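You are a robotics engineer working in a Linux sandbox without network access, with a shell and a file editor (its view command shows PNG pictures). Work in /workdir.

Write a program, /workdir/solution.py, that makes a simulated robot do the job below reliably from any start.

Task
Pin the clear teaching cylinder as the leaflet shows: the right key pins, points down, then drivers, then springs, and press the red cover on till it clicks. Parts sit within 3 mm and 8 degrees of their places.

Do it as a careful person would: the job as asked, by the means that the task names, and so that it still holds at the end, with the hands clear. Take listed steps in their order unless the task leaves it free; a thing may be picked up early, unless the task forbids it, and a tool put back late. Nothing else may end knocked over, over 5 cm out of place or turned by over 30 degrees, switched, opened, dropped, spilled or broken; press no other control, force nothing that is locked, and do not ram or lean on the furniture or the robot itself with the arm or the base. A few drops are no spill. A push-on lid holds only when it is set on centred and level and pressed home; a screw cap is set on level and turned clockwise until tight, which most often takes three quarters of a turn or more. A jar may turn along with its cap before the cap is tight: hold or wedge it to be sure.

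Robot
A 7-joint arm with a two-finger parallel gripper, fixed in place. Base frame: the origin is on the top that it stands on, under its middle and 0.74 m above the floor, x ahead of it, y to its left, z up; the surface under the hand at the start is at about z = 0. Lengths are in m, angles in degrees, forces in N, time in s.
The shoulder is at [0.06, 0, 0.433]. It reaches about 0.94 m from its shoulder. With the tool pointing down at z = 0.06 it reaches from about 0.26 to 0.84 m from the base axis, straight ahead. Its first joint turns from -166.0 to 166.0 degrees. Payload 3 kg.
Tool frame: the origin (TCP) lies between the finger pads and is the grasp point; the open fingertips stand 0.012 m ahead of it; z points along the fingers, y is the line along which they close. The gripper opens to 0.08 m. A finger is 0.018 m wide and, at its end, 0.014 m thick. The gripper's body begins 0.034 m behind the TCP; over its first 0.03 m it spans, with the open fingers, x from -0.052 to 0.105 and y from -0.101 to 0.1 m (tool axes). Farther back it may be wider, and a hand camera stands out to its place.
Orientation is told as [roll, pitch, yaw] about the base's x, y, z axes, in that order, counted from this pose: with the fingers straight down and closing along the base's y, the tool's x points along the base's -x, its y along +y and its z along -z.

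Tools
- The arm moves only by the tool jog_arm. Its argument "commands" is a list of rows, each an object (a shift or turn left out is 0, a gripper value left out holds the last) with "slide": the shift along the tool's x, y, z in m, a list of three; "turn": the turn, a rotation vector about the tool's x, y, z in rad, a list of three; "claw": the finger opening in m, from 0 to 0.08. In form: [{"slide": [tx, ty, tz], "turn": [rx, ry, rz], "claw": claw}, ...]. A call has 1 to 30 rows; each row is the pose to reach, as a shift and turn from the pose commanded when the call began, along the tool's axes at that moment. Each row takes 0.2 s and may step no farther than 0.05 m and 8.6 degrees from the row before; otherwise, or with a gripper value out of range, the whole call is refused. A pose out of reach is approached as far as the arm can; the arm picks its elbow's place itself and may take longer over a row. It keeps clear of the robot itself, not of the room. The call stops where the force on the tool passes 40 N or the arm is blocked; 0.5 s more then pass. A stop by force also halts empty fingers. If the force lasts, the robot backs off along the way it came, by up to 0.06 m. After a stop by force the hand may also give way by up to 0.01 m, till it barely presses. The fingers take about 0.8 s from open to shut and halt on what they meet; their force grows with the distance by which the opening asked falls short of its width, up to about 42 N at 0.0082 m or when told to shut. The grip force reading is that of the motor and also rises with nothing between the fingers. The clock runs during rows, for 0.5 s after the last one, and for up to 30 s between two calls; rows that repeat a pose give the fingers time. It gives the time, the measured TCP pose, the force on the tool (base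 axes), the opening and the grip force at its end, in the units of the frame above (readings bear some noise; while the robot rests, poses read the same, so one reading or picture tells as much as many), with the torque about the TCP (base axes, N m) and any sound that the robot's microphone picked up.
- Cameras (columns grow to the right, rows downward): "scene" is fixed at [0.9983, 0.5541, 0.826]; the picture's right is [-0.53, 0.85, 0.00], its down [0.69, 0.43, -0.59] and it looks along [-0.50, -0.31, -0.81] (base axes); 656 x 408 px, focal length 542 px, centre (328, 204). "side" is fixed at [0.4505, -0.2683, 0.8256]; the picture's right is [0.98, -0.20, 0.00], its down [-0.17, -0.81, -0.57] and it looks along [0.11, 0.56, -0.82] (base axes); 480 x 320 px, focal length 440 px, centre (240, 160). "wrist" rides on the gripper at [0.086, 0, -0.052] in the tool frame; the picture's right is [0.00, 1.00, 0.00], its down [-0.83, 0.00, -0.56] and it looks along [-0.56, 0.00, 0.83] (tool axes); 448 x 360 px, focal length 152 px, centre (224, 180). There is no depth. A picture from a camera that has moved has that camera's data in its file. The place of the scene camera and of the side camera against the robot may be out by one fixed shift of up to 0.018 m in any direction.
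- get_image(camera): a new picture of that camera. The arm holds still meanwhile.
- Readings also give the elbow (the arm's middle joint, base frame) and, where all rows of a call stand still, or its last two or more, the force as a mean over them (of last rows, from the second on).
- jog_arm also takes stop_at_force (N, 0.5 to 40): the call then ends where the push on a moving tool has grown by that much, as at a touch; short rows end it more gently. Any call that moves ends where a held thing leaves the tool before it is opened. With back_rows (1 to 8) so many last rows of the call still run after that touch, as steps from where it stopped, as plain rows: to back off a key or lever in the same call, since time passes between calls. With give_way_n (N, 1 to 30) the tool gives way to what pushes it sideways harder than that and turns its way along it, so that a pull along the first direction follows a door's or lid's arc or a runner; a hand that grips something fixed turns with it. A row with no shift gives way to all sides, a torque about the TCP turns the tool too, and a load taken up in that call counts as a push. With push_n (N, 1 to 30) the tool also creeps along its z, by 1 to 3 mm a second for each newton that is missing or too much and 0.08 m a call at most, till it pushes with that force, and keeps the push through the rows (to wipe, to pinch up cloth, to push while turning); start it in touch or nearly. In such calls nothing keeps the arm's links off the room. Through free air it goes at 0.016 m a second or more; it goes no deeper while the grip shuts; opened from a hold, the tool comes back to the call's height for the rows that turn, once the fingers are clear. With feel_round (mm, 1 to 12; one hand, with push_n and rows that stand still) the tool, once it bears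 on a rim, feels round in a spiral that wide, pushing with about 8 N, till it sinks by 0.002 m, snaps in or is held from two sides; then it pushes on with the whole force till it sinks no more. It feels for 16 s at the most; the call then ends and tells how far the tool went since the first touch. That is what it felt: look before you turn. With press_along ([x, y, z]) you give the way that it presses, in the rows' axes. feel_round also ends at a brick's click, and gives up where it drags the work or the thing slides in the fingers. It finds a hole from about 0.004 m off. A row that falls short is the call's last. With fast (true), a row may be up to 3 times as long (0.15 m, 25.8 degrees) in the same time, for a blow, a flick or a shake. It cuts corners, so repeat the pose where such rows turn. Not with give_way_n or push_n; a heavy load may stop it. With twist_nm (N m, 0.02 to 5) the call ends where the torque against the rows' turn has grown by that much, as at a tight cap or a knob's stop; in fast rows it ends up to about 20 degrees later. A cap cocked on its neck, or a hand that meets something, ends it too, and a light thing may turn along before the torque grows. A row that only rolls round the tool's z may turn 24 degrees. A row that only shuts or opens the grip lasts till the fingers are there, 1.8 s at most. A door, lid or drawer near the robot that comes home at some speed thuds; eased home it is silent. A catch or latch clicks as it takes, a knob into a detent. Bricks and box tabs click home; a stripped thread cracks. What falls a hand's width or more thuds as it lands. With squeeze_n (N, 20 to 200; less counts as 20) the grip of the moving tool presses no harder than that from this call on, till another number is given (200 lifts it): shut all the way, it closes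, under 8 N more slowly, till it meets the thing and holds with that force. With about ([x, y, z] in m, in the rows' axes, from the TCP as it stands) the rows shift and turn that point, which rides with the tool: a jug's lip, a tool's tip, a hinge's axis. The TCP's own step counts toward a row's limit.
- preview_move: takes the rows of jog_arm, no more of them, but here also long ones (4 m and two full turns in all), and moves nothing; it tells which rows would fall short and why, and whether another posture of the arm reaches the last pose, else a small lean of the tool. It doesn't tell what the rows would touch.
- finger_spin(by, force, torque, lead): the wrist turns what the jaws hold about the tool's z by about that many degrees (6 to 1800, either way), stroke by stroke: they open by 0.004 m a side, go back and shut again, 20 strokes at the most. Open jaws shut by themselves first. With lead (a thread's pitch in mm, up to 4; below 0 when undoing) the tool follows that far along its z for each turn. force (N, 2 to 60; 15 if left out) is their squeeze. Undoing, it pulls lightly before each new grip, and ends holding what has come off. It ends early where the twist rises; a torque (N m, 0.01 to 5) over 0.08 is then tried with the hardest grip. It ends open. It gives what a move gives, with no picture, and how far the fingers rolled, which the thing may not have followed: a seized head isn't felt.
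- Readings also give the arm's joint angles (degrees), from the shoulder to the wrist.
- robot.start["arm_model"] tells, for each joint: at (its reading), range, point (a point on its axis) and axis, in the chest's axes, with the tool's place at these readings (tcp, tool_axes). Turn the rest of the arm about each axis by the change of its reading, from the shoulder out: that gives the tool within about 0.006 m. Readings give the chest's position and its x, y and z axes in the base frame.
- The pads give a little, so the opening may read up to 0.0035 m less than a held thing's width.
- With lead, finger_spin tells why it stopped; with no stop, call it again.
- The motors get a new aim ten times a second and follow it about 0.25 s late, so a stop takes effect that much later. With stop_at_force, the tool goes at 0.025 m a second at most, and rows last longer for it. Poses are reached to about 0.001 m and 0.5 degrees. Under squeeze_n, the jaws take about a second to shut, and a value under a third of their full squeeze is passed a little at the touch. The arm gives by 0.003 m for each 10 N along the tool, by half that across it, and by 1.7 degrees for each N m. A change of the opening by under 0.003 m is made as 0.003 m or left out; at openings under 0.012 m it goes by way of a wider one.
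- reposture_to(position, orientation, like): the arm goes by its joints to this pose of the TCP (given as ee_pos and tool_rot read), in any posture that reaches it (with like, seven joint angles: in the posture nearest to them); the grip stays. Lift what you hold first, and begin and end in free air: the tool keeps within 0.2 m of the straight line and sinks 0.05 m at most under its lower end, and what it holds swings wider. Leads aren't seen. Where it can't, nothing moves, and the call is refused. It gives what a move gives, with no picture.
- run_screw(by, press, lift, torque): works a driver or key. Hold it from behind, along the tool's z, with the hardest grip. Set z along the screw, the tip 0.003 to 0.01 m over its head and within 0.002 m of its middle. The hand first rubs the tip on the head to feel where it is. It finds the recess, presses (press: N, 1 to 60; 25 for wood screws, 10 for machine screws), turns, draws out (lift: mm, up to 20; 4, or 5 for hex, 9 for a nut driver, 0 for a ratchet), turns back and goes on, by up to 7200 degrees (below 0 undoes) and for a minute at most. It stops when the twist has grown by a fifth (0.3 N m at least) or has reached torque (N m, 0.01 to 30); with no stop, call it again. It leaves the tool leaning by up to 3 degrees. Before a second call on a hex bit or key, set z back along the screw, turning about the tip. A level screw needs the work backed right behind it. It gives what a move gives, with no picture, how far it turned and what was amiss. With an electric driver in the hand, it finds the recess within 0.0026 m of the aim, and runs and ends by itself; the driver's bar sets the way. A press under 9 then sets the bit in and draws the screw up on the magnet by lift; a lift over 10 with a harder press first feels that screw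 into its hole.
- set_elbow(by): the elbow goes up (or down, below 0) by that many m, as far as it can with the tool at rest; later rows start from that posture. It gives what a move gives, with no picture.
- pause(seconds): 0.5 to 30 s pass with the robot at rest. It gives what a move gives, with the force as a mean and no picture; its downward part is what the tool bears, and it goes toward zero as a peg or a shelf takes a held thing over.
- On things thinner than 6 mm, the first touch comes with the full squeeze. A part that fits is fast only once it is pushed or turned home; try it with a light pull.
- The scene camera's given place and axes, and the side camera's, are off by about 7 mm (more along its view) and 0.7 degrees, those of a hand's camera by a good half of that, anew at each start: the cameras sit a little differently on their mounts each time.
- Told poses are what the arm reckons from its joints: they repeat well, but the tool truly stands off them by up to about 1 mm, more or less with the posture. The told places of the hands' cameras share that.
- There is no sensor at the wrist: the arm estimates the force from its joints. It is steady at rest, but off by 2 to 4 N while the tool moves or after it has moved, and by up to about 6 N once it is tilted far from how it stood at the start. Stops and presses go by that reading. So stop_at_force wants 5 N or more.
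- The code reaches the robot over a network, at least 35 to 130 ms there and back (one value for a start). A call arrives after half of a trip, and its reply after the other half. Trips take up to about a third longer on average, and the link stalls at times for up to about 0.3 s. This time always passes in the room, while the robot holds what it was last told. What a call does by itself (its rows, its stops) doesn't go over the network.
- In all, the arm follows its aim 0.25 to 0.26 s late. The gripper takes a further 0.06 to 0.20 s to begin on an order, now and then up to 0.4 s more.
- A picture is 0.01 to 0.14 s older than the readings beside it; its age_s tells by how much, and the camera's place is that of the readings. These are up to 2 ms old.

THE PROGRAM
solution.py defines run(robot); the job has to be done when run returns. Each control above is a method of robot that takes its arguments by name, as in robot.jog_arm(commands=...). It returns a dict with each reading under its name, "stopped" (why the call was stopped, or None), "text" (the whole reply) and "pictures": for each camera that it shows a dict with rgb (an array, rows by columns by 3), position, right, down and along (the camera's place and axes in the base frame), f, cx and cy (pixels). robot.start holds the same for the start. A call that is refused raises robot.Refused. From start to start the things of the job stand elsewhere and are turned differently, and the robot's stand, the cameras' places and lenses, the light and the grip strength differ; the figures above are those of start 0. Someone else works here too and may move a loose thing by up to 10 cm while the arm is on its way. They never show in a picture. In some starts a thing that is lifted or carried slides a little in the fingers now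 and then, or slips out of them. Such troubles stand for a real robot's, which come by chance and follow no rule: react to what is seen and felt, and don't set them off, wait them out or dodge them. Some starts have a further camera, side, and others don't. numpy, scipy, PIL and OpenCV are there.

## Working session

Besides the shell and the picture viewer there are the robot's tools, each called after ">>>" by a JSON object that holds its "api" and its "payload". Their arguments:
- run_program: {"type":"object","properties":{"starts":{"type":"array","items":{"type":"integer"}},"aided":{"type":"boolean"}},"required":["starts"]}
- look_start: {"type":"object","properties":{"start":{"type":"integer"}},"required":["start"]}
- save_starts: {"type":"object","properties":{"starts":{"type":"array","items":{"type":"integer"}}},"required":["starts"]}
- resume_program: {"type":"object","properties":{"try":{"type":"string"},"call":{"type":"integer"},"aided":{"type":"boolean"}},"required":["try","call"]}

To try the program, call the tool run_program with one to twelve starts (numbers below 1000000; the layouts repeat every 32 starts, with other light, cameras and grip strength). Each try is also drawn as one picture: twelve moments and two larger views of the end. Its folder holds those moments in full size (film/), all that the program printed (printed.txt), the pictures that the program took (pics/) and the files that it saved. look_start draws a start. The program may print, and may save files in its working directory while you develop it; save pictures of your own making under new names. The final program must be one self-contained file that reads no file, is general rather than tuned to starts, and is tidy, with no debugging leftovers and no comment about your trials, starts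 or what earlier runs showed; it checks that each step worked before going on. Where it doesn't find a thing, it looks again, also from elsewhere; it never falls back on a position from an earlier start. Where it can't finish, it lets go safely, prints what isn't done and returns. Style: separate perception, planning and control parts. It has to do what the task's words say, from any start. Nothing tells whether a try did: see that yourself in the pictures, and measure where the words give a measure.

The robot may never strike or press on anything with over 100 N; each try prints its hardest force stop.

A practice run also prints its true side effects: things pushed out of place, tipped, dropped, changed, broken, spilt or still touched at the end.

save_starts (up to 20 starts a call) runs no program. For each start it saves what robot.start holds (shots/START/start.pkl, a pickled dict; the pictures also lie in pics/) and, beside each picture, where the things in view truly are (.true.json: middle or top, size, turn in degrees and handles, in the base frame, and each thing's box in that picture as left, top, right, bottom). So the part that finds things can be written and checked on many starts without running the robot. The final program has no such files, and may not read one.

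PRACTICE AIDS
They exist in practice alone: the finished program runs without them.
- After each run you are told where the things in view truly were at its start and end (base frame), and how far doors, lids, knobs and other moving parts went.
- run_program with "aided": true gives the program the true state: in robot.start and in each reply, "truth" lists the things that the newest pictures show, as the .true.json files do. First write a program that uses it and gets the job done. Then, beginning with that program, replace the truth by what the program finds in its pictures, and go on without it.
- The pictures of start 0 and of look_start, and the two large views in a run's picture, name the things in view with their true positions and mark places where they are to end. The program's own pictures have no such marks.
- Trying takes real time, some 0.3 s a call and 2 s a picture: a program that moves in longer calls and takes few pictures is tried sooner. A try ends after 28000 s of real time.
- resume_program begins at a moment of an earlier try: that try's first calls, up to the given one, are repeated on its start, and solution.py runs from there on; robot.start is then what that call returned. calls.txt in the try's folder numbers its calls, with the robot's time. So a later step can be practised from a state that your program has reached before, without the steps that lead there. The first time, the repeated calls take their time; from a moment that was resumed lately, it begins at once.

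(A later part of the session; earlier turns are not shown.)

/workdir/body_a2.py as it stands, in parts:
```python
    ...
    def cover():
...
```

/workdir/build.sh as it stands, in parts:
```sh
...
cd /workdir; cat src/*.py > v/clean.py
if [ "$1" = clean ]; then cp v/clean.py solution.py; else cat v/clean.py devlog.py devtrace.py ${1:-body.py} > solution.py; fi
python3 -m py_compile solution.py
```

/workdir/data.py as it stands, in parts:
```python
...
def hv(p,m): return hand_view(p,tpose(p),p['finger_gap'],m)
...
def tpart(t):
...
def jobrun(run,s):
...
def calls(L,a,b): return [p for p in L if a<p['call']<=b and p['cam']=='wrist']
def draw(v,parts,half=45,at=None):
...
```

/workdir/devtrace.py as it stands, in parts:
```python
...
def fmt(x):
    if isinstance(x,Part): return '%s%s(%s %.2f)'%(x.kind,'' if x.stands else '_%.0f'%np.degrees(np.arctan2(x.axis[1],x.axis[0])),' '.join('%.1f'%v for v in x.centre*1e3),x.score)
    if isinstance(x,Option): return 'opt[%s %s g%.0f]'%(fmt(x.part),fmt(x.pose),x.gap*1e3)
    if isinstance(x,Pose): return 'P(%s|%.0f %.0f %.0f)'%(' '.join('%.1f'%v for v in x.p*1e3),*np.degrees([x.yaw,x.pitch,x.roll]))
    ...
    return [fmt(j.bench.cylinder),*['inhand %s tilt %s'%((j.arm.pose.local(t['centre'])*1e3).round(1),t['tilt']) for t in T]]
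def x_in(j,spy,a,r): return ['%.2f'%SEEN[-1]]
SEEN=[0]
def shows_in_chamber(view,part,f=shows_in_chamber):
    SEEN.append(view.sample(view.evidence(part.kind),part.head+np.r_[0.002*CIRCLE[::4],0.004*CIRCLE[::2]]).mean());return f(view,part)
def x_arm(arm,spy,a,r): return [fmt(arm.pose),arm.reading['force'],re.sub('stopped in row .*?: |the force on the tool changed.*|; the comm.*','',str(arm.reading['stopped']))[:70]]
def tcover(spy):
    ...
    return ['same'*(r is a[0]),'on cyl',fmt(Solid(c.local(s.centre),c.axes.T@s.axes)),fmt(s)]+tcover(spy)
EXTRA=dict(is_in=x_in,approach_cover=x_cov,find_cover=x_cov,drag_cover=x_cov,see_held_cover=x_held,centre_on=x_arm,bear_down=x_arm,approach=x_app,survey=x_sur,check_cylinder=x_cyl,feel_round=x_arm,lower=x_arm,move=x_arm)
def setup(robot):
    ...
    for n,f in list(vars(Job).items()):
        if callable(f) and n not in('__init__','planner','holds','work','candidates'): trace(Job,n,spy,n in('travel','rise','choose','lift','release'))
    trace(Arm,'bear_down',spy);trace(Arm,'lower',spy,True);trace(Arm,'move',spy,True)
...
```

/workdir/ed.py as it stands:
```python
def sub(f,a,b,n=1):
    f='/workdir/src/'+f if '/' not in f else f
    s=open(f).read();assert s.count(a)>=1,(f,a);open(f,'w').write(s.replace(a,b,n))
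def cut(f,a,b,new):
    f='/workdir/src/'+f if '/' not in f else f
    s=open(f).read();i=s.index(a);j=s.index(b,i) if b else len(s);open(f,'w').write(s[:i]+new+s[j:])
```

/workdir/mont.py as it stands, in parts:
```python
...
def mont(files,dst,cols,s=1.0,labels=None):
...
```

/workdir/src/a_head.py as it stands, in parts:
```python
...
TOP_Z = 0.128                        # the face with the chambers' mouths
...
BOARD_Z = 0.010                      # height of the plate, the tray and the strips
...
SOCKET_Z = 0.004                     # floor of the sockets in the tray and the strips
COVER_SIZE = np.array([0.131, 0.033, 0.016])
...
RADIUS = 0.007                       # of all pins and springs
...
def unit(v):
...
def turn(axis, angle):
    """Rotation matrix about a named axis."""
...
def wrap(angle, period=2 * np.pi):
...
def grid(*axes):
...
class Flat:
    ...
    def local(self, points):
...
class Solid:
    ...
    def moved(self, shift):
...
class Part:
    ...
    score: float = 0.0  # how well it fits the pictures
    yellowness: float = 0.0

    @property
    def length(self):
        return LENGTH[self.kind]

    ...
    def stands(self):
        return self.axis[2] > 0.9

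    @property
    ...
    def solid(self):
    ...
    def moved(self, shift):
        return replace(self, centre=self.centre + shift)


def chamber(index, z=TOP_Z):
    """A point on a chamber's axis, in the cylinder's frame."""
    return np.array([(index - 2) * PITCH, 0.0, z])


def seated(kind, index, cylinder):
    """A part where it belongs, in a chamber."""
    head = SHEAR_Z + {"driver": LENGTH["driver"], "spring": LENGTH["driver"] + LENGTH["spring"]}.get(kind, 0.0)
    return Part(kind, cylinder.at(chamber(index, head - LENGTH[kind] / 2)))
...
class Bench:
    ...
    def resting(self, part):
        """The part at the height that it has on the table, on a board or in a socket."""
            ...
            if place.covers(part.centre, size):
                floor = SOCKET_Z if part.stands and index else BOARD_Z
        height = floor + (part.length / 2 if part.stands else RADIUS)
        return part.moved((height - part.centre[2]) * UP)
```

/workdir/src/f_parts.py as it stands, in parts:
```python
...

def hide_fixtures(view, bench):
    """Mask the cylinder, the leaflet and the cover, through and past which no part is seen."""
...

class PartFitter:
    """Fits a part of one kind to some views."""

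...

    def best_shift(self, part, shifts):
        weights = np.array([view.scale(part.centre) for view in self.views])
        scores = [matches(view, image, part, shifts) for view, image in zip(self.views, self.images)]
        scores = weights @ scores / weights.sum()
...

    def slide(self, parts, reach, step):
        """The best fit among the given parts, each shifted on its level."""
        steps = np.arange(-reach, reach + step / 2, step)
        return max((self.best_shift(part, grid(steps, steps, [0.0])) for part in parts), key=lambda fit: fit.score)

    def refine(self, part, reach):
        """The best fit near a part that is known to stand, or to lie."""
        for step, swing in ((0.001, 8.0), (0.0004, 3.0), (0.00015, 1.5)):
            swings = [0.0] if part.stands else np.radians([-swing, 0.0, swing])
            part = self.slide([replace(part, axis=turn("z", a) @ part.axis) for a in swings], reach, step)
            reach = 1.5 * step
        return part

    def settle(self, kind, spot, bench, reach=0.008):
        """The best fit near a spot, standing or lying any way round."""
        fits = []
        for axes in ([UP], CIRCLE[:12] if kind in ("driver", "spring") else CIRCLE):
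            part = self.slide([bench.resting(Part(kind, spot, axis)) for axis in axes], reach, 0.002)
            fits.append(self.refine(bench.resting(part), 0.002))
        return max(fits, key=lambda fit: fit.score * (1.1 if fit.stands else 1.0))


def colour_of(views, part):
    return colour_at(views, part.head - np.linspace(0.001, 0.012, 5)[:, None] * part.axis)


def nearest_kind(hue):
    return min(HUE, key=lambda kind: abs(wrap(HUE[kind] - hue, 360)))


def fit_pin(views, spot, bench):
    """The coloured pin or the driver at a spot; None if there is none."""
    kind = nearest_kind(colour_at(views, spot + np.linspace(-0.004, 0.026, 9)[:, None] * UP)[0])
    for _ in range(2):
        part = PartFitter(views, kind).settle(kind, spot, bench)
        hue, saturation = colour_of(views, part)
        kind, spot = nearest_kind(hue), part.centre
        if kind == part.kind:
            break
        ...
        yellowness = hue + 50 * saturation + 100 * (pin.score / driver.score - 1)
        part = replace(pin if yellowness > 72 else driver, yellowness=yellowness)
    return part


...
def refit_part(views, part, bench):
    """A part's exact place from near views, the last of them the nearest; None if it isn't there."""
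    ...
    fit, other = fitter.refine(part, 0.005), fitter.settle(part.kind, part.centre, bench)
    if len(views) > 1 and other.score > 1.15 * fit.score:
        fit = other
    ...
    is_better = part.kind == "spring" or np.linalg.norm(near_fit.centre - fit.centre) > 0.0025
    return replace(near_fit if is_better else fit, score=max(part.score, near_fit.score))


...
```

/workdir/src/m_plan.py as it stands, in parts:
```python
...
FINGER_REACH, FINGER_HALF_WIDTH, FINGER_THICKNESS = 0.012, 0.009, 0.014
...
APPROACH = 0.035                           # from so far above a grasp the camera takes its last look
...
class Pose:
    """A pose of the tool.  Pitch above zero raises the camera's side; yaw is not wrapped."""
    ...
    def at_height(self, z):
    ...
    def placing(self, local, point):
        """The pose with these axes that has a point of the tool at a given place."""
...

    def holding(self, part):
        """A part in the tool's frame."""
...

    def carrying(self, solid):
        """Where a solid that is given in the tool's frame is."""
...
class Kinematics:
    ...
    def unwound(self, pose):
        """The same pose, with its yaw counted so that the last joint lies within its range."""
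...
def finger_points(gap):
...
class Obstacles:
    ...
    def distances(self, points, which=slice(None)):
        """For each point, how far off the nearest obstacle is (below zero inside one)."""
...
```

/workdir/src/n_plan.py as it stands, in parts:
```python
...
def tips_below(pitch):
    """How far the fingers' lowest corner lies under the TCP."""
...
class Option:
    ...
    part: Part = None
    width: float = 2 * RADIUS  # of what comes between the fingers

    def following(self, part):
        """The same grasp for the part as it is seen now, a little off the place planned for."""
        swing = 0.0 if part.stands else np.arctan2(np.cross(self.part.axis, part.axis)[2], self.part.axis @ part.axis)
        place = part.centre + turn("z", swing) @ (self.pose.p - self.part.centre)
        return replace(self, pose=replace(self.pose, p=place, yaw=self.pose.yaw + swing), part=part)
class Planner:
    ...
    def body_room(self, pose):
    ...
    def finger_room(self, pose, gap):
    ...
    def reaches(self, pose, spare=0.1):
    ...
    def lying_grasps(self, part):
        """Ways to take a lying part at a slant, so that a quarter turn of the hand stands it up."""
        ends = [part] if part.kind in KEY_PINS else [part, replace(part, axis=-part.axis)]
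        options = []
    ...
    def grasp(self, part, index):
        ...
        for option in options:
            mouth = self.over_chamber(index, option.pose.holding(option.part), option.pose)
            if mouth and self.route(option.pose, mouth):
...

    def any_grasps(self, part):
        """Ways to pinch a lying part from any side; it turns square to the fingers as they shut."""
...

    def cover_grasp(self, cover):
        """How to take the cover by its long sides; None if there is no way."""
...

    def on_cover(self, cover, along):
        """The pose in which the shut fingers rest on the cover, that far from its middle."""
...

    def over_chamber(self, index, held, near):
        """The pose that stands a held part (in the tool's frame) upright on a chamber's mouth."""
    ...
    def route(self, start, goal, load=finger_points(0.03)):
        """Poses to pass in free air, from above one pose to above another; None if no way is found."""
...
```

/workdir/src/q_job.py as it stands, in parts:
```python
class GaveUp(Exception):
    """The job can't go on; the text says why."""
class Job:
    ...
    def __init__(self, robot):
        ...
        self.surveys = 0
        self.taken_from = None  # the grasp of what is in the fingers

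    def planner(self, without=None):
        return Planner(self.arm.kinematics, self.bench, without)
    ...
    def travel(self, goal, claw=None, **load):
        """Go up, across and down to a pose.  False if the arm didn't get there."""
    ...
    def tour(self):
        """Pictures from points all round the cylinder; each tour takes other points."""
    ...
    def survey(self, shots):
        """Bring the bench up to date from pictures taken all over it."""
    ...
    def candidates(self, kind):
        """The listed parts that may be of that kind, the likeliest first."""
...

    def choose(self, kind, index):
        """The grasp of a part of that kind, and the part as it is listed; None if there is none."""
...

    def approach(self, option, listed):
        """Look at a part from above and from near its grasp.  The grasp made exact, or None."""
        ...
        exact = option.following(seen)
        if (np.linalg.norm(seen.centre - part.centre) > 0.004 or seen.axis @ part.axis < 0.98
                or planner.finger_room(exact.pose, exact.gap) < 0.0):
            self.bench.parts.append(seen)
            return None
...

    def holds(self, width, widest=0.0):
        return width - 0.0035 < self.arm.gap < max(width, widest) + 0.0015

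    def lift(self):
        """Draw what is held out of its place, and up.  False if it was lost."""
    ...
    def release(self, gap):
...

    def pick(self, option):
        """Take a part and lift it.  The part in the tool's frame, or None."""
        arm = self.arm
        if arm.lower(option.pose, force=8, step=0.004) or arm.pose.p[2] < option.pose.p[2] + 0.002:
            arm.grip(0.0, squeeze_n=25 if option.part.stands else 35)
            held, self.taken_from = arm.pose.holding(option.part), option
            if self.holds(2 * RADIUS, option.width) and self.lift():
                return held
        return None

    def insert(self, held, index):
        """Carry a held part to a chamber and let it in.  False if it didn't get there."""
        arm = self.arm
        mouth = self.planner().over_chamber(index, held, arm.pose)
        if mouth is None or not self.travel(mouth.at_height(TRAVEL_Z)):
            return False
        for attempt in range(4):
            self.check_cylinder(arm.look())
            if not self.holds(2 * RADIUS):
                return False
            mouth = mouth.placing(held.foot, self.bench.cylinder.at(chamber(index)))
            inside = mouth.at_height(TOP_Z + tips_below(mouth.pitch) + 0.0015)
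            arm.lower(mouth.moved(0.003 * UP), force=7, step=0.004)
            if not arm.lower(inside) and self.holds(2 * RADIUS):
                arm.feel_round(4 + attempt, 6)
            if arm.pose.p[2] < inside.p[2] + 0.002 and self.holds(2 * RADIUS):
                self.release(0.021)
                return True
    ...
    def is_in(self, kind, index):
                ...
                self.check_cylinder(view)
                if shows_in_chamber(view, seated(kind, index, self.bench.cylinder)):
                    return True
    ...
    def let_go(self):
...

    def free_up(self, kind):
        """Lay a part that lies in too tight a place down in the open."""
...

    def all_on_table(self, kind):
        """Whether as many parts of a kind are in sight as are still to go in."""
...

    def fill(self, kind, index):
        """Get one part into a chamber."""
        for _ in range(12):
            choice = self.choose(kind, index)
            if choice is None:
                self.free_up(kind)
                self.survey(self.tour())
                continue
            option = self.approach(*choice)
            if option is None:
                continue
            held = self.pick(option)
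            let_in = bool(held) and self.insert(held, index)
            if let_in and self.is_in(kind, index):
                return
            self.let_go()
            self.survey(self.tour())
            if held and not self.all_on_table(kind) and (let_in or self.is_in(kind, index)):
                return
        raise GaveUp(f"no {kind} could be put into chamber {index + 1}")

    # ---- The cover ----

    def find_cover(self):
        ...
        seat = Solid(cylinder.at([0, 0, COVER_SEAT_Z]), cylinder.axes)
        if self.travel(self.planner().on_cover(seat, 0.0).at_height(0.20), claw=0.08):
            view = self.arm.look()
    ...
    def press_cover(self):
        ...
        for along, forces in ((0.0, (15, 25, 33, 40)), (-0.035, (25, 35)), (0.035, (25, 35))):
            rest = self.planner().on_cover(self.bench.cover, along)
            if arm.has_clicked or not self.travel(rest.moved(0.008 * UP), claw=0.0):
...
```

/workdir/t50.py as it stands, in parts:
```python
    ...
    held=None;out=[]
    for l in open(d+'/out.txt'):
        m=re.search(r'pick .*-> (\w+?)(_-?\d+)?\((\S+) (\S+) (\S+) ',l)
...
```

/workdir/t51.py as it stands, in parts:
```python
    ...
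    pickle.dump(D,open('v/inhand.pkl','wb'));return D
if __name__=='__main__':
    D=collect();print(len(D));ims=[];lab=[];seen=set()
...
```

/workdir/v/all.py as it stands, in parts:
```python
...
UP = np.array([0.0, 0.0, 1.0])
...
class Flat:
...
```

```bash
cd /workdir && cat > t57.py <<'EOF'
from data import *
import re
def approaches(pattern):
    "(run, bench, views, listed part, truth near) of every approach"
    for d in sorted(sum([glob.glob('runs/'+p) for p in pattern],[])):
        run,s=d[5:].split('_start');B,L,m=jobrun(run,s)
        for l in open(d+'/out.txt'):
            g=re.match(r' *approach #(\d+)-(\d+) opt\[([a-z]+)(_-?\d+)?\((\S+) (\S+) (\S+) ',l)
            if not g: continue
            W=[p for p in calls(L,int(g[1]),int(g[2]))]
            if not W: continue
            part=Part(g[3],np.array(g.groups()[4:],float)/1e3,heading(np.radians(int(g[4][1:]))) if g[4] else UP.copy())
            T=[t for t in W[-1]['truth'] or [] if np.linalg.norm(np.array(t['centre'])-part.centre)<.015]
            yield f'{run}_{s}#{g[1]}',B,[hv(p,m) for p in W],part,T[0] if T else None
if __name__=='__main__':
  lee=np.array([.002,.002,.0007,.01,.01,.001])
  for name,B,V,part,t in approaches(['016*','017*']):
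    if part.kind in KEY_PINS and part.stands and t:
        part.centre=np.array(t['centre']);r=[]
        for W in (V[-1:],V):
          ims=[100*v.evidence(part.kind) for v in W];x=[]
          for q in (part,replace(part,axis=-part.axis)):
            S,m=fit_outline(W,((ims,3,1.),(ims,1.5,.4)),q.solid,q.corners(),lee);x.append(np.minimum(m,1.5).mean())
          r.append('%.2f %+.2f'%(x[0],x[1]-x[0]))
        print(name,part.kind,t['tilt'],'sock'*int(abs(part.foot[2]-.004)<.002),*r,end=' | ')
EOF
python3 t57.py
```

```text
016_0#29 green 0 sock 0.36 +0.02 0.54 +0.39 | 016_0#74 red 0 sock 0.56 +0.94 0.72 +0.43 | 016_0#104 red 39  0.88 +0.04 1.00 -0.03 | 016_0#148 purple 0  0.38 +0.10 0.45 +0.18 | 016_0#435 yellow 0 sock 0.38 +0.21 0.64 +0.52 | 016_0#464 yellow 180  0.66 -0.00 0.85 -0.05 | 016_0#471 yellow 180  0.46 +0.12 0.64 +0.18 | 016_0#495 blue 0  0.39 +0.13 0.52 +0.10 | 016_1#30 green 0 sock 0.41 -0.05 0.56 +0.43 | 017_2#31 green 0 sock 0.54 -0.04 0.67 +0.25 | 017_2#47 red 0 sock 0.52 +0.10 0.75 +0.34 | 017_2#62 purple 0  0.43 +0.15 0.50 +0.18 | 017_2#79 yellow 0 sock 0.51 +0.11 0.73 +0.16 | 017_2#95 blue 0  0.70 -0.19 0.72 -0.09 | 017_20#28 green 0 sock 0.54 -0.16 0.67 +0.35 | 017_20#46 red 0 sock 0.99 +0.51 1.02 +0.48 | 017_20#63 purple 0  0.35 +0.18 0.50 +0.23 | 017_20#80 yellow 0 sock 0.80 +0.13 0.89 +0.26 | 017_20#98 blue 0  0.49 +0.17 0.57 +0.27 | 017_3#28 green 0 sock 0.55 +0.46 0.65 +0.33 | 017_3#43 red 0 sock 0.37 +0.37 0.61 +0.51 | 017_3#59 purple 0  0.34 +0.18 0.44 +0.27 | 017_3#76 yellow 0 sock 0.38 +0.60 0.67 +0.39 | 017_3#92 blue 0  0.31 +0.15 0.41 +0.22 | 017_5#29 green 0 sock 0.39 +0.09 0.59 +0.43 | 017_5#45 red 0 sock 0.69 +0.81 0.83 +0.37 | 017_5#61 purple 0  0.42 +0.17 0.54 +0.20 | 017_5#79 yellow 0 sock 0.60 +0.02 0.78 +0.34 | 017_5#95 blue 0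  0.36 +0.21 0.56 +0.13 | 017_7#29 green 0 sock 0.54 -0.10 0.68 +0.33 | 017_7#45 red 0 sock 1.50 +0.00 1.02 +0.23 | 017_7#63 purple 0 sock 0.38 +0.10 0.57 +0.33 | 017_7#81 yellow 0 sock 0.46 +0.04 0.72 +0.31 | 017_7#99 blue 0  0.38 +0.16 0.53 +0.17 | 017_9#29 green 0 sock 0.40 +0.16 0.55 +0.39 | 017_9#45 red 0 sock 0.68 +0.82 0.81 +0.35 | 017_9#61 purple 0 sock 0.40 +0.18 0.51 +0.38 | 017_9#79 yellow 0 sock 0.41 +0.64 0.72 +0.37 | 017_9#95 blue 0  0.35 +0.13 0.48 +0.15 | 
```

```bash
cd /workdir && cat > t58.py <<'EOF'
from data import *
import re
from collections import defaultdict
S=defaultdict(list)
def sc(view,part): return view.sample(view.evidence(part.kind),part.head+np.r_[0.002*CIRCLE[::4],0.004*CIRCLE[::2]]).mean()
def side(view,part): return view.sample(view.evidence(part.kind),np.concatenate([part.head-z*UP+np.r_[0.002*CIRCLE[::4],0.004*CIRCLE[::2]] for z in(0,.005,.01,.015)])).mean()
ims=[];lab=[]
for d in sorted(glob.glob('runs/017*')+glob.glob('runs/012*')):
    run,s=d[5:].split('_start');B,L,m=jobrun(run,s);cyl=B.cylinder
    for l in open(d+'/out.txt'):
        g=re.match(r' *check_cylinder .*F\((\S+) (\S+) (\S+)\)',l)
        if g: cyl=Flat(float(g[1])/1e3,float(g[2])/1e3,np.radians(float(g[3])))
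        g=re.match(r' *is_in #(\d+)-(\d+) (driver|spring) (\d)',l)
        if not g: continue
        p=calls(L,int(g[1]),int(g[2]))[0];v=hv(p,m);k=int(g[4])
        for j in range(5):
            q=seated(g[3],j,cyl)
            if abs(j-k)<=1 and v.sees(q.head).all(): S[g[3],'now' if j==k else 'full' if j<k else 'empty'].append((sc(v,q),side(v,q)))
        if g[3]=='spring' and k==1:
            x,y=v.project(cyl.at(chamber(1,.12))).astype(int);ims.append(cv2.resize(np.clip(v.rgb,0,255).astype(np.uint8)[y-30:y+30,x-50:x+70],None,fx=2.6,fy=2.6));lab.append(d[5:]+' %.2f'%sc(v,seated('spring',1,cyl)))
for k,x in S.items(): x=np.array(x);print(k,len(x),np.percentile(x[:,0],[0,10,50,90,100]).round(2),np.percentile(x[:,1],[0,10,50,90,100]).round(2))
mont(ims,'v/a.png',4,1,lab)
EOF
python3 t58.py
```

```text
('driver', 'now') 39 [0.37 0.47 0.63 0.73 0.76] [0.36 0.48 0.58 0.63 0.64]
('driver', 'empty') 32 [0.   0.   0.01 0.1  0.27] [0.   0.   0.05 0.37 0.56]
('driver', 'full') 31 [0.38 0.42 0.65 0.76 0.78] [0.28 0.44 0.58 0.65 0.69]
('spring', 'now') 35 [0.3  0.47 0.73 0.93 0.99] [0.62 0.67 0.83 0.95 0.98]
('spring', 'empty') 28 [0.02 0.04 0.08 0.73 0.97] [0.22 0.36 0.44 0.61 0.76]
('spring', 'full') 28 [0.3  0.47 0.7  0.91 0.95] [0.6  0.7  0.83 0.94 0.97]
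```

View /workdir/v/a.png

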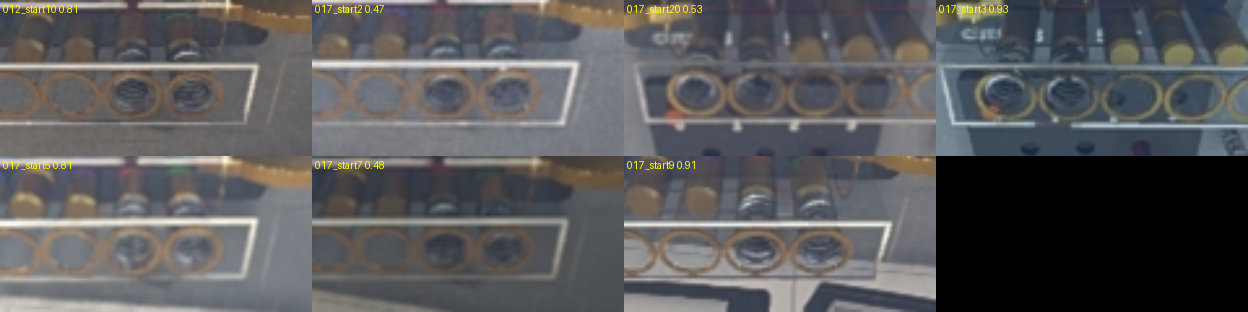

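```bash
cd /workdir && python3 - <<'EOF'
s=open('t58.py').read()
s=s.replace("append((sc(v,q),side(v,q)))","append((sc(v,seated('driver',j,cyl)),side(v,q)-sc(v,seated('driver',j,cyl)),sc(v,replace(q,centre=q.centre-.02*UP))-sc(v,seated('driver',j,cyl))))")
s=s.replace("np.percentile(x[:,1],[0,10,50,90,100]).round(2))","np.percentile(x[:,1],[0,10,50,90,100]).round(2),np.percentile(x[:,2],[0,10,50,90,100]).round(2))")
open('t59.py','w').write(s)
EOF
python3 t59.py | grep spring
```

```text
('spring', 'now') 35 [0.   0.   0.03 0.08 0.4 ] [0.54 0.61 0.78 0.93 0.97] [0.3  0.73 0.94 0.99 1.  ]
('spring', 'empty') 28 [0.4  0.51 0.63 0.71 0.8 ] [-0.35 -0.29 -0.18  0.07  0.3 ] [-0.47 -0.38 -0.06  0.16  0.41]
('spring', 'full') 28 [0.   0.   0.04 0.08 0.12] [0.56 0.66 0.79 0.92 0.96] [0.66 0.75 0.92 0.98 0.99]
```

```bash
cd /workdir && python3 - <<'EOF'
from ed import *
# shapes
sub('a_head.py','''    yellowness: float = 0.0

''','''    yellowness: float = 0.0
    is_doubtful: bool = False  # which end is its point could not be seen

''')
sub('a_head.py','''        return self.axis[2] > 0.9
''','''        return self.axis[2] > 0.99

    @property
    def lies(self):
        return abs(self.axis[2]) < 0.1

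    @property
    def half_height(self):
        return self.length / 2 * abs(self.axis[2]) + RADIUS * np.hypot(*self.axis[:2])
''')
sub('a_head.py','''        return replace(self, centre=self.centre + shift)


def chamber''','''        return replace(self, centre=self.centre + shift)

    def swung(self, about_vertical, upward=0.0):
        tipped = self.axes @ turn("y", -upward)[:, 2]
        return replace(self, axis=turn("z", about_vertical) @ tipped)

    def reversed(self):
        return replace(self, axis=-self.axis)


def chamber''')
sub('a_head.py','''                floor = SOCKET_Z if part.stands and index else BOARD_Z
        height = floor + (part.length / 2 if part.stands else RADIUS)
        return part.moved((height - part.centre[2]) * UP)''','''                floor = SOCKET_Z if index and not part.lies else BOARD_Z
        return part.moved((floor + part.half_height - part.centre[2]) * UP)''')
# perception
cut('f_parts.py','    def slide(self','def colour_of','''    def slide(self, parts, reach, step):
        """The best fit among the given parts, each shifted on its level; one that leans, in height too."""
        steps = np.arange(-reach, reach + step / 2, step)
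        return max((self.best_shift(part, grid(steps, steps, [0.0] if part.stands or part.lies else [-step, 0, step]))
                    for part in parts), key=lambda fit: fit.score)

    def refine(self, part, reach):
        """The best fit near a part that is known to stand, to lie or to lean."""
        for step, swing in ((0.001, 8.0), (0.0004, 3.0), (0.00015, 1.5)):
            swings = [0.0] if part.stands else np.radians([-swing, 0.0, swing])
            turned = [part.swung(*angles) for angles in itertools.product(swings, [0.0] if part.lies else swings)]
            part = self.slide(turned, reach, step)
            reach = 1.5 * step
        return part

    def settle(self, kind, spot, bench, reach=0.008):
        """The best fit near a spot: standing, else lying, else leaning, any way round."""
        fits = []
        for axes, likelihood in (([UP], 1.1), (CIRCLE[:12], 1.0), (LEANING, 0.9)):
            part = self.slide([bench.resting(Part(kind, spot, axis)) for axis in axes], reach, 0.002)
            part = self.refine(bench.resting(part) if part.stands or part.lies else part, 0.002)
            fits.append((part.score * likelihood, part))
        return max(fits, key=lambda fit: fit[0])[1]


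def point_first(views, part):
    """A lying key pin, turned so that its point is where the best side view shows it."""
    if part.kind not in KEY_PINS or not part.lies:
        return part
    view = max(views, key=lambda v: v.scale(part.centre) * unit(v.origin - part.centre)[2] ** 2)
    images, leeway = [100 * view.evidence(part.kind)], np.array([0.0007, 0.002, 0.002, 0.05, 0.01, 0.001])
    this, other = (np.minimum(fit_outline([view], ((images, 3, 1.0), (images, 1.5, 0.4)),
                                          way.solid, way.corners(), leeway)[1], 1.5).mean()
                   for way in (part, part.reversed()))
    return replace(part if this <= other else part.reversed(), is_doubtful=abs(this - other) < 0.08)


''')
sub('f_parts.py','''def hide_fixtures''','''LEANING = [np.cos(rise) * way + np.sin(rise) * UP for rise in np.radians([25, 50]) for way in CIRCLE[::2]]


def hide_fixtures''')
sub('f_parts.py','''        part = replace(pin if yellowness > 72 else driver, yellowness=yellowness)
    return part
''','''        part = replace(pin if yellowness > 72 else driver, yellowness=yellowness)
    return replace(point_first(views, part), is_doubtful=False)
''')
sub('f_parts.py','''    return replace(near_fit if is_better else fit, score=max(part.score, near_fit.score))
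''','''    return point_first(views, replace(near_fit if is_better else fit, score=max(part.score, near_fit.score)))
''')
cut('f_parts.py','def shows_in_chamber',None,'''def shows_in_chamber(view, kind, index, cylinder):
    """Whether a part is seen through the cylinder's clear wall.  A spring also hides its driver's top."""
    def evidence(kind, depths=(0.0,)):
        head, face = seated(kind, index, cylinder).head, np.r_[0.002 * CIRCLE[::4], 0.004 * CIRCLE[::2]]
        return np.mean([view.sample(view.evidence(kind), head - depth * UP + face) for depth in depths])

    if kind == "spring":
        return evidence("spring", (0.0, 0.005, 0.010, 0.015)) - evidence("driver") > 0.42
    return evidence(kind) > 0.32


''')
# planning
sub('n_plan.py','''    width: float = 2 * RADIUS  # of what comes between the fingers
''','''    is_pinch: bool = False  # good for moving the part, not for putting it in
''')
sub('n_plan.py',"        swing = 0.0 if part.stands else np.arctan2(np.cross(self.part.axis, part.axis)[2], self.part.axis @ part.axis)\n",
"        before, after = (np.arctan2(p.axis[1], p.axis[0]) for p in (self.part, part))\n        swing = wrap(after - before, np.pi) if part.lies else 0.0\n")
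sub('n_plan.py',"[part, replace(part, axis=-part.axis)]","[part, part.reversed()]")
cut('n_plan.py','    def any_grasps(self, part):','    def cover_grasp(self, cover):','''    def pinch(self, part):
        """The best way to get hold of a part at all, from any side; None if there is none."""
        options, top = [], part.centre[2] + part.half_height
        point = part.centre + (part.length / 2 - RADIUS) * part.axis[2] * part.axis
        for yaw, pitch in itertools.product(np.radians(np.arange(0, 360, 7.5)),
                                            np.radians([0, -8, 8, -16, 16, -24, 24, -33, 33, 39, 43, 47, 52])):
            pose = Pose(UP, np.arctan2(part.axis[1], part.axis[0]) + yaw, pitch)
            pose = pose.placing([-FINGER_HALF_WIDTH * np.sin(2 * pitch), 0, FINGER_REACH], point)
            skew = np.arcsin(min(abs(part.axis @ pose.axes[:, 1]), 1.0))  # it turns square as the fingers shut
            width = 2 * RADIUS * np.cos(skew) + part.length * np.sin(skew)
            for offset, play, depth in itertools.product((0, -0.005, 0.005), (0.010, 0.005), (0.012, 0.010, 0.008)):
                cost = abs(pitch) + 2 * np.sin(2 * skew) + 40 * width + 150 * abs(offset) - 100 * play - 400 * depth
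                shifted = pose.moved(offset * heading(pose.yaw)).at_height(top - depth + tips_below(pitch))
                options.append(self.option(shifted, width + play, cost, part))
        best = self.best(options)
        return best and replace(best, is_pinch=True)

    def lay_down(self, held, near):
        """The pose that lays a held part down in the open, and the part as it will lie; or None."""
        pitch = min(np.radians(np.arange(-30, 51, 5)),
                    key=lambda pitch: abs(Pose(UP, 0.0, pitch).axes[2] @ held.axis) + 0.3 * abs(pitch))
        points = np.r_[held.solid.at(held.corners()), finger_points(0.05)]
        spots = self.bench.cylinder.at(grid(np.arange(-0.3, 0.31, 0.03), np.arange(-0.18, 0.07, 0.03), [0.04]))
        room = np.min([self.obstacles.distances(spots + side) for side in 0.035 * CIRCLE[::3]], 0)
        spots = spots[np.argsort(0.02 * np.linalg.norm(spots - near.p, axis=1) - room)]
        cost, plan = np.inf, None
        for spot, swing in itertools.product(spots[:20], np.radians([0, -45, 45, -90, 90, -135, 135, 180])):
            pose = self.kinematics.unwound(Pose(UP, near.yaw + swing, pitch).placing(held.centre, spot))
            pose = pose.moved((0.0005 - pose.at(points)[:, 2].min()) * UP)
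            if self.body_room(pose) > 0.003 and self.reaches(pose) and self.route(near, pose):
                axis = unit(pose.axes @ held.axis * [1, 1, 0])
                part = replace(held, centre=np.r_[spot[:2], RADIUS], axis=axis, is_doubtful=False)
                grasp = self.grasp(part, 2)
                if (grasp.cost if grasp else 99) < cost:
                    cost, plan = grasp.cost if grasp else 99, (pose, part)
                if cost < 0.8:
                    break
        return plan

''')
cut('n_plan.py','    def on_cover(self, cover, along):','    def over_chamber','''    def fingertips_at(self, point):
        """The upright pose with the fingertips at a point, closing across the row of chambers."""
        poses = (Pose(point + FINGER_REACH * UP, self.bench.cylinder.yaw + side) for side in (0, np.pi))
        return min((self.option(pose, 0.0, 0.0) for pose in poses), key=lambda option: option.cost).pose

''')
# control
cut('q_job.py','    def choose(self','    def approach(self','''    def is_ready(self, part):
        """Whether a part can go in as it is.  A key pin that fell may stand on its flat end."""
        if part.stands:
            return part.kind not in KEY_PINS or self.home is None or np.linalg.norm(part.centre - self.home) < 0.004
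        return part.lies and not part.is_doubtful

    def choose(self, kind, index):
        """The grasp of a part of that kind, and the part as it is listed; None if there is none."""
        parts = self.candidates(kind)
        grasps = ((self.planner(part).grasp(part, index), part) for part in parts if self.is_ready(part))
        pinches = ((self.planner(part).pinch(part), part) for part in parts)
        return next((choice for choice in itertools.chain(grasps, pinches) if choice[0]), None)

''')
sub('q_job.py','''        if (np.linalg.norm(seen.centre - part.centre) > 0.004 or seen.axis @ part.axis < 0.98
                or planner.finger_room(exact.pose, exact.gap) < 0.0):
''','''        is_as_planned = abs(seen.axis @ part.axis) > 0.95 if option.is_pinch else (
            seen.axis @ part.axis > 0.98 and self.is_ready(seen))
        if (not is_as_planned or np.linalg.norm(seen.centre - part.centre) > 0.004
                or planner.finger_room(exact.pose, exact.gap) < 0.0):
''')
sub('q_job.py','''    def holds(self, width, widest=0.0):
        return width - 0.0035 < self.arm.gap < max(width, widest) + 0.0015
''','''    def holds(self, width):
        return -0.0035 < self.arm.gap - width < 0.0015
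''')
cut('q_job.py','    def pick(self','    def insert(self','''    def pick(self, option):
        """Take a part and lift it.  The part in the tool's frame, or None."""
        arm = self.arm
        if self.home is None:
            self.home = option.part.centre
        self.taken_from = option
        if arm.lower(option.pose, force=8, step=0.004) or arm.pose.p[2] < option.pose.p[2] + 0.002:
            arm.grip(0.0, squeeze_n=25 if option.part.stands else 35)
            held = arm.pose.gripping(option.part, arm.gap)
            if (arm.gap > RADIUS if option.is_pinch else self.holds(2 * RADIUS)) and self.lift():
                return held
        return None

    def lay_down(self, held):
        """Lay a held part on the open table, where it can be seen and taken well."""
        plan = self.planner().lay_down(held, self.arm.pose)
        if plan and self.travel(plan[0].moved(APPROACH * UP)):
            self.arm.lower(plan[0], force=6, step=0.003)
            self.release(self.arm.gap + 0.008)
            self.bench.parts.append(plan[1])
            return True
        return False

''')
sub('q_job.py','''            if arm.pose.p[2] < inside.p[2] + 0.002 and self.holds(2 * RADIUS):
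''','''            miss = arm.pose.p - inside.p
            if miss[2] < 0.002 and np.hypot(*miss[:2]) < 0.006 and self.holds(2 * RADIUS):
''')
sub('q_job.py',"shows_in_chamber(view, seated(kind, index, self.bench.cylinder))","shows_in_chamber(view, kind, index, self.bench.cylinder)")
cut('q_job.py','    def free_up(self','    def all_on_table','''    def clear_top(self, kind):
        """Feel along the cylinder's top for a part that came to rest there.  True if there was one."""
        arm, cylinder = self.arm, self.bench.cylinder
        for index in range(5):
            pose = self.planner().fingertips_at(cylinder.at(chamber(index, TOP_Z + 0.002)))
            if not (arm.move(pose, claw=0.07, stop_at_force=10) if index else self.travel(pose, claw=0.07)):
                break
            arm.grip(0.0, squeeze_n=25)
            if arm.gap > RADIUS:
                part = Part(kind, cylinder.at(chamber(index, TOP_Z + RADIUS)), cylinder.axes[:, 0], score=1.0)
                held = arm.pose.gripping(part, arm.gap)
                if self.lift():
                    self.lay_down(held)
                return True
            arm.grip(0.07)
        return False

''')
cut('q_job.py','    def fill(self','    # ---- The cover','''    def fill(self, kind, index):
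        """Get one part into a chamber."""
        self.home = None
        for _ in range(20):
            choice, let_in = self.choose(kind, index), False
            if choice:
                option = self.approach(*choice)
                if option is None:
                    continue
                held = self.pick(option)
                if held and option.is_pinch and self.lay_down(held):
                    continue
                let_in = held and not option.is_pinch and self.insert(held, index)
                if let_in and self.is_in(kind, index):
                    return
                self.let_go()
            self.survey(self.tour())
            if self.home is not None and not self.all_on_table(kind):
                if self.is_in(kind, index) or (not self.clear_top(kind) and let_in):
                    return
        raise GaveUp(f"no {kind} could be put into chamber {index + 1}")

''')
sub('q_job.py','''        self.taken_from = None  # the grasp of what is in the fingers
''','''        self.taken_from = None  # the grasp of what is in the fingers
        self.home = None        # where the part of the present step was first taken from
''')
sub('q_job.py',"self.travel(self.planner().on_cover(seat, 0.0).at_height(0.20), claw=0.08)","self.travel(self.planner().fingertips_at(seat.centre).at_height(0.20), claw=0.08)")
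sub('q_job.py',"self.planner().on_cover(self.bench.cover, along)","self.planner().fingertips_at(self.bench.cover.at([along, 0, COVER_SIZE[2] / 2]))")
cut('m_plan.py','    def holding(self, part):','    def carrying','''    def gripping(self, part, gap):
        """A part in the tool's frame, once the fingers have shut on its sides or on its ends."""
        across = np.array([0.0, 1.0, 0.0]) if gap > 2.6 * RADIUS else np.array([1.0, 0.0, 1.0])
        axis = unit((part.axis @ self.axes + 1e-9) * across)
        return replace(part, centre=self.local(part.centre) * [1, 0, 1], axis=axis)

''')
sub('n_plan.py',"option.pose.holding(option.part)","option.pose.gripping(option.part, 2 * RADIUS)")
s=open('devtrace.py').read()
i=s.index('def shows_in_chamber');j=s.index('def x_arm')
s=s[:i]+s[j:];s=s.replace("def x_in(j,spy,a,r): return ['%.2f'%SEEN[-1]]\nSEEN=[0]\n","").replace("is_in=x_in,","").replace("'candidates')","'candidates','is_ready')")
s=s.replace("'' if x.stands else '_%.0f'%np.degrees(np.arctan2(x.axis[1],x.axis[0]))","'' if x.stands else '_%.0f'%np.degrees(np.arctan2(x.axis[1],x.axis[0]))+('' if x.lies else '^%.0f'%np.degrees(np.arcsin(x.axis[2])))+'?'*x.is_doubtful").replace("'opt[%s %s g%.0f]'%(","('pinch' if x.is_pinch else 'opt')+'[%s %s g%.0f]'%(")
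open('devtrace.py','w').write(s)
EOF
grep -n "holding\|on_cover\|\.width\|rescue" src/*; cat > t60.py <<'EOF'
from t57 import *
import time
n=0;t0=time.time();E=[]
for name,B,V,part,t in approaches(sys.argv[1:] or ['016*','017*']):
    r=refit_part(V,part,B);n+=1
    if t is None: 
        if r: print(name,'phantom',part.kind,r.score)
        continue
    if r is None: print(name,'missed',part.kind,t['tilt']);continue
    tilt=np.degrees(np.arccos(r.axis[2]));e=(r.centre-t['centre'])*1e3
    if 3<t['tilt']<177 or not r.stands: print(name,r.kind,t['tilt'],'->',round(tilt),round(np.degrees(np.arctan2(r.axis[1],r.axis[0]))),(t['yaw']+90)%180,e.round(1),round(r.score,2),'?'*r.is_doubtful)
    else: E.append(e)
print(n,time.time()-t0,np.std(E,0),np.abs(E).max(0))
EOF
python3 t60.py
```

```text
Traceback (most recent call last):
  File "/workdir/t60.py", line 11, in <module>
    if 3<t['tilt']<177 or not r.stands: print(name,r.kind,t['tilt'],'->',round(tilt),round(np.degrees(np.arctan2(r.axis[1],r.axis[0]))),(t['yaw']+90)%180,e.round(1),round(r.score,2),'?'*r.is_doubtful)
                                                                                                                                                                                      ~~~^~~~~~~~~~~~~~
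TypeError: can't multiply sequence by non-int of type 'numpy.bool'
```

```bash
cd /workdir && sed -i "s/'?'\*r.is_doubtful/'?'*int(r.is_doubtful)/" t60.py && sed -i "s/'?'\*x.is_doubtful/'?'*int(x.is_doubtful)/" devtrace.py && python3 t60.py
```

```text
016_0#56 green 90 -> 90 135 136.0 [-0.6  0.4 -1. ] 0.74 
016_0#104 red 39 -> 50 -42 131.0 [-0.4 -0.6  2.7] 0.82 
016_0#179 purple 90 -> 90 87 88.0 [ 0.3 -0.3  0. ] 0.63 
016_0#222 purple 90 -> 90 132 133.0 [-0.7  0.2  0. ] 0.65 
016_0#302 purple 90 -> 90 132 132.0 [-0.5 -0.1  0. ] 0.7 
016_0#350 purple 90 -> 90 132 132.0 [-0.8  0.6  0. ] 0.66 
016_0#404 purple 90 -> 90 132 132.0 [-0.8  0.8  0. ] 0.62 
016_0#524 blue 90 -> 90 155 154.0 [-1.4 -0.2 -1. ] 0.54 
016_0#555 blue 90 -> 90 152 152.0 [-0.5 -0.6  0. ] 0.62 
016_0#586 blue 90 -> 90 152 151.0 [-0.4 -0.5  0. ] 0.78 
016_0#695 driver 90 -> 90 161 162.0 [ 0.7 -0.1  0. ] 0.6 
016_0#727 driver 90 -> 90 -11 169.0 [-0.2 -0.4  0. ] 0.66 
016_0#779 driver 90 -> 61 -34 156.0 [-3.9  1.2  2.7] 0.59 
016_0#811 driver 90 -> 90 -42 139.0 [ 0.  -0.5  0. ] 0.67 
016_0#946 phantom spring 0.6180808544158936
016_0#979 phantom spring 0.5666001129150391
016_0#986 phantom spring 0.6121439933776855
016_0#1012 phantom spring 0.5893662373224894
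016_0#1090 phantom spring 0.5603289604187012
017_20#46 red 0 -> 51 99 91.0 [ 2.1 -5.6  3.4] 0.72 
017_20#200 spring 90 -> 90 84 87.0 [-0.   0.4  0. ] 0.66 
017_3#207 driver 90 -> 90 -92 86.0 [ 0.3  0.5 -1. ] 0.59 
017_5#327 spring 0 -> 15 44 146.0 [-0.5  0.   0.6] 0.59 
017_7#45 red 0 -> 52 -64 133.0 [-3.7  6.1  3.6] 0.71 
138 24.9423565864563 [0.7842 0.913  1.03  ] [4.  4.7 7.5]
```

```bash
cd /workdir && cat > t61.py <<'EOF'
from t57 import *
ims=[];lab=[]
for name,B,V,part,t in approaches(['016*','017*']):
    if name in sys.argv[1:]:
        r=refit_part(V,part,B)
        for v in V:
            ims.append(draw(v,[x for x in (r,t and tpart(t)) if x],26));lab.append(name)
            v.rgb=np.repeat(255*v.evidence(part.kind)[...,None]*(.5+.5*v.free[...,None]),3,2);ims.append(draw(v,[x for x in (r,t and tpart(t)) if x],26));lab.append('')
mont(ims,'v/a.png',8,.8,lab)
EOF
python3 t61.py '017_20#46' '017_7#45' '016_0#779' '016_0#946' '016_0#979' '017_5#327' '016_0#104' '017_9#79'
```

```text
(no output)
```

View /workdir/v/a.png

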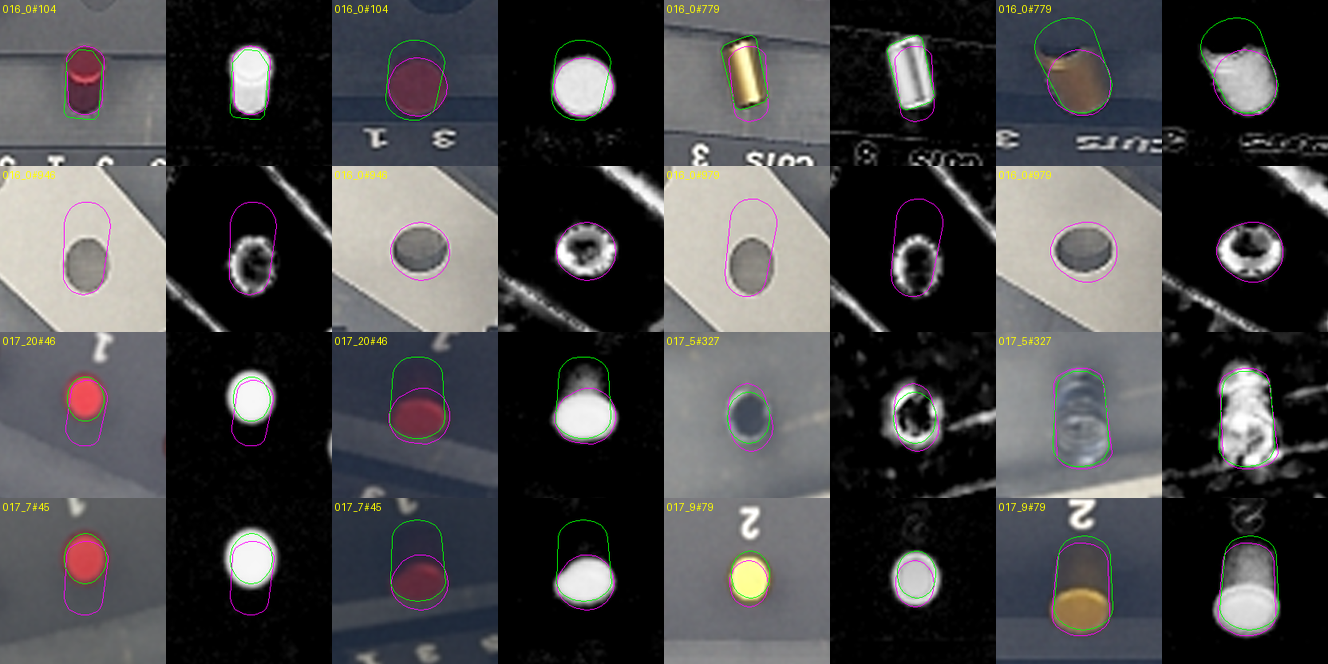

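```bash
cd /workdir && python3 - <<'EOF'
from ed import *
sub('f_parts.py','''    def best_shift(self, part, shifts):
        weights = np.array([view.scale(part.centre) for view in self.views])
''','''    def best_shift(self, part, shifts, steepness=STEEP):
        weights = np.array([view.scale(part.centre) * unit(view.origin - part.centre)[2] ** steepness
                            for view in self.views])
''')
sub('f_parts.py','class PartFitter:','STEEP=0\nclass PartFitter:')
sub('f_parts.py','''    def settle(self, kind''','''    def from_above(self, part):
        """A part's score in the steepest views: these tell its posture, for its sides mirror the table."""
        return self.best_shift(part, grid(*[(-0.001, 0, 0.001)] * 2, [0.0]), steepness=6).score

    def settle(self, kind''')
sub('f_parts.py',"fits.append((part.score * likelihood, part))","fits.append((self.from_above(part) * likelihood, part))")
sub('f_parts.py',"other.score > 1.15 * fit.score","fitter.from_above(other) > 1.15 * fitter.from_above(fit)")
EOF
cat > t62.py <<'EOF'
from t57 import *
from collections import defaultdict
A=list(approaches(['016*','017*','012*']))
for k in (0,2,4):
    PartFitter.best_shift.__defaults__=(k,);E=defaultdict(list);sp=[]
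    for name,B,V,part,t in A:
        r=refit_part(V,part,B)
        if r and part.kind=='spring' and k==0:
            s=[PartFitter([v],'spring').refine(r,.001).score for v in V]
            if t: sp.append(s[0])
            else: print(name,'phantom',np.round(s,2))
        if t is None or r is None: continue
        tilt=np.degrees(np.arccos(r.axis[2]));e=(r.centre-t['centre'])*1e3
        if abs(tilt-min(t['tilt'],180-t['tilt']))>8 or np.hypot(*e[:2])>2.5: print(k,name,r.kind,t['tilt'],round(tilt),e.round(1))
        elif r.stands:
            d=unit((V[-1].origin-r.centre)*[1,1,0]);E[r.kind if r.kind in('driver','spring') else 'key sock' if r.foot[2]>.002 else 'key'].append([e@d,e@np.cross(UP,d)])
    if sp: print(np.sort(sp).round(2)[:12])
    print(k,{n:(len(x),np.mean(x,0).round(2).tolist(),np.std(x,0).round(2).tolist()) for n,x in E.items()})
EOF
python3 t62.py
```

```text
0 016_0#104 red 39 50 [-0.4 -0.6  2.7]
0 016_0#464 yellow 180 0 [ 3.6  4.7 -7.5]
0 016_0#471 yellow 180 0 [ 4.   3.4 -7.5]
0 017_5#289 spring 0 15 [ 1.2  1.1 -1.3]
0 017_5#327 spring 0 15 [-0.5  0.   0.6]
0 017_7#205 spring 0 15 [ 1.4  1.1 -2.3]
0 017_9#79 yellow 0 0 [ 0.6  2.8 -0.5]
0 017_9#220 spring 0 15 [-0.1  0.3 -0.4]
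[0.21 0.21 0.21 0.23 0.25 0.25 0.25 0.26 0.26 0.26 0.28 0.28]
0 {'key sock': (29, [-1.23, 0.02], [0.6, 0.46]), 'key': (16, [-0.43, 0.05], [0.62, 0.41]), 'driver': (45, [-0.18, -0.07], [0.47, 0.35]), 'spring': (35, [-0.16, 0.02], [0.71, 0.45])}
2 016_0#104 red 39 50 [-0.4 -0.6  2.7]
2 016_0#464 yellow 180 0 [ 3.5  4.4 -7.5]
2 016_0#471 yellow 180 0 [ 4.   3.5 -7.5]
2 017_5#289 spring 0 15 [ 1.2  1.1 -1.3]
2 017_5#327 spring 0 20 [-0.2 -0.   0.7]
2 017_7#205 spring 0 20 [ 1.8  1.6 -2.7]
2 017_9#79 yellow 0 0 [ 0.6  2.8 -0.5]
2 017_9#203 spring 0 15 [ 0.  -0.1  0.6]
2 017_9#220 spring 0 15 [-0.1  0.3 -0.4]
2 {'key sock': (29, [-1.07, 0.01], [0.62, 0.47]), 'key': (16, [-0.35, 0.04], [0.64, 0.42]), 'driver': (45, [-0.14, -0.09], [0.46, 0.38]), 'spring': (34, [-0.12, 0.02], [0.71, 0.46])}
4 016_0#104 red 39 50 [-0.4 -0.6  2.7]
4 016_0#464 yellow 180 0 [ 3.2  4.1 -7.5]
4 016_0#471 yellow 180 0 [ 4.   3.4 -7.5]
4 016_0#779 driver 90 90 [-2.1  1.5  0. ]
4 017_20#46 red 0 28 [-1.5 -0.3  3.1]
4 017_5#79 yellow 0 15 [-0.8  2.5  0.1]
4 017_5#289 spring 0 15 [ 1.3  1.  -1.1]
4 017_5#327 spring 0 15 [-0.7 -0.1  0.9]
4 017_9#79 yellow 0 0 [ 0.6  2.8 -0.5]
4 017_9#203 spring 0 15 [ 0.2 -0.1  0.6]
4 017_9#220 spring 0 15 [-0.6  0.3  0.1]
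4 017_9#237 spring 0 15 [ 0.1  2.8 -1.1]
4 {'key sock': (27, [-0.9, -0.02], [0.61, 0.46]), 'key': (16, [-0.26, 0.03], [0.66, 0.4]), 'driver': (45, [-0.13, -0.11], [0.45, 0.38]), 'spring': (34, [-0.1, 0.04], [0.71, 0.46])}
```

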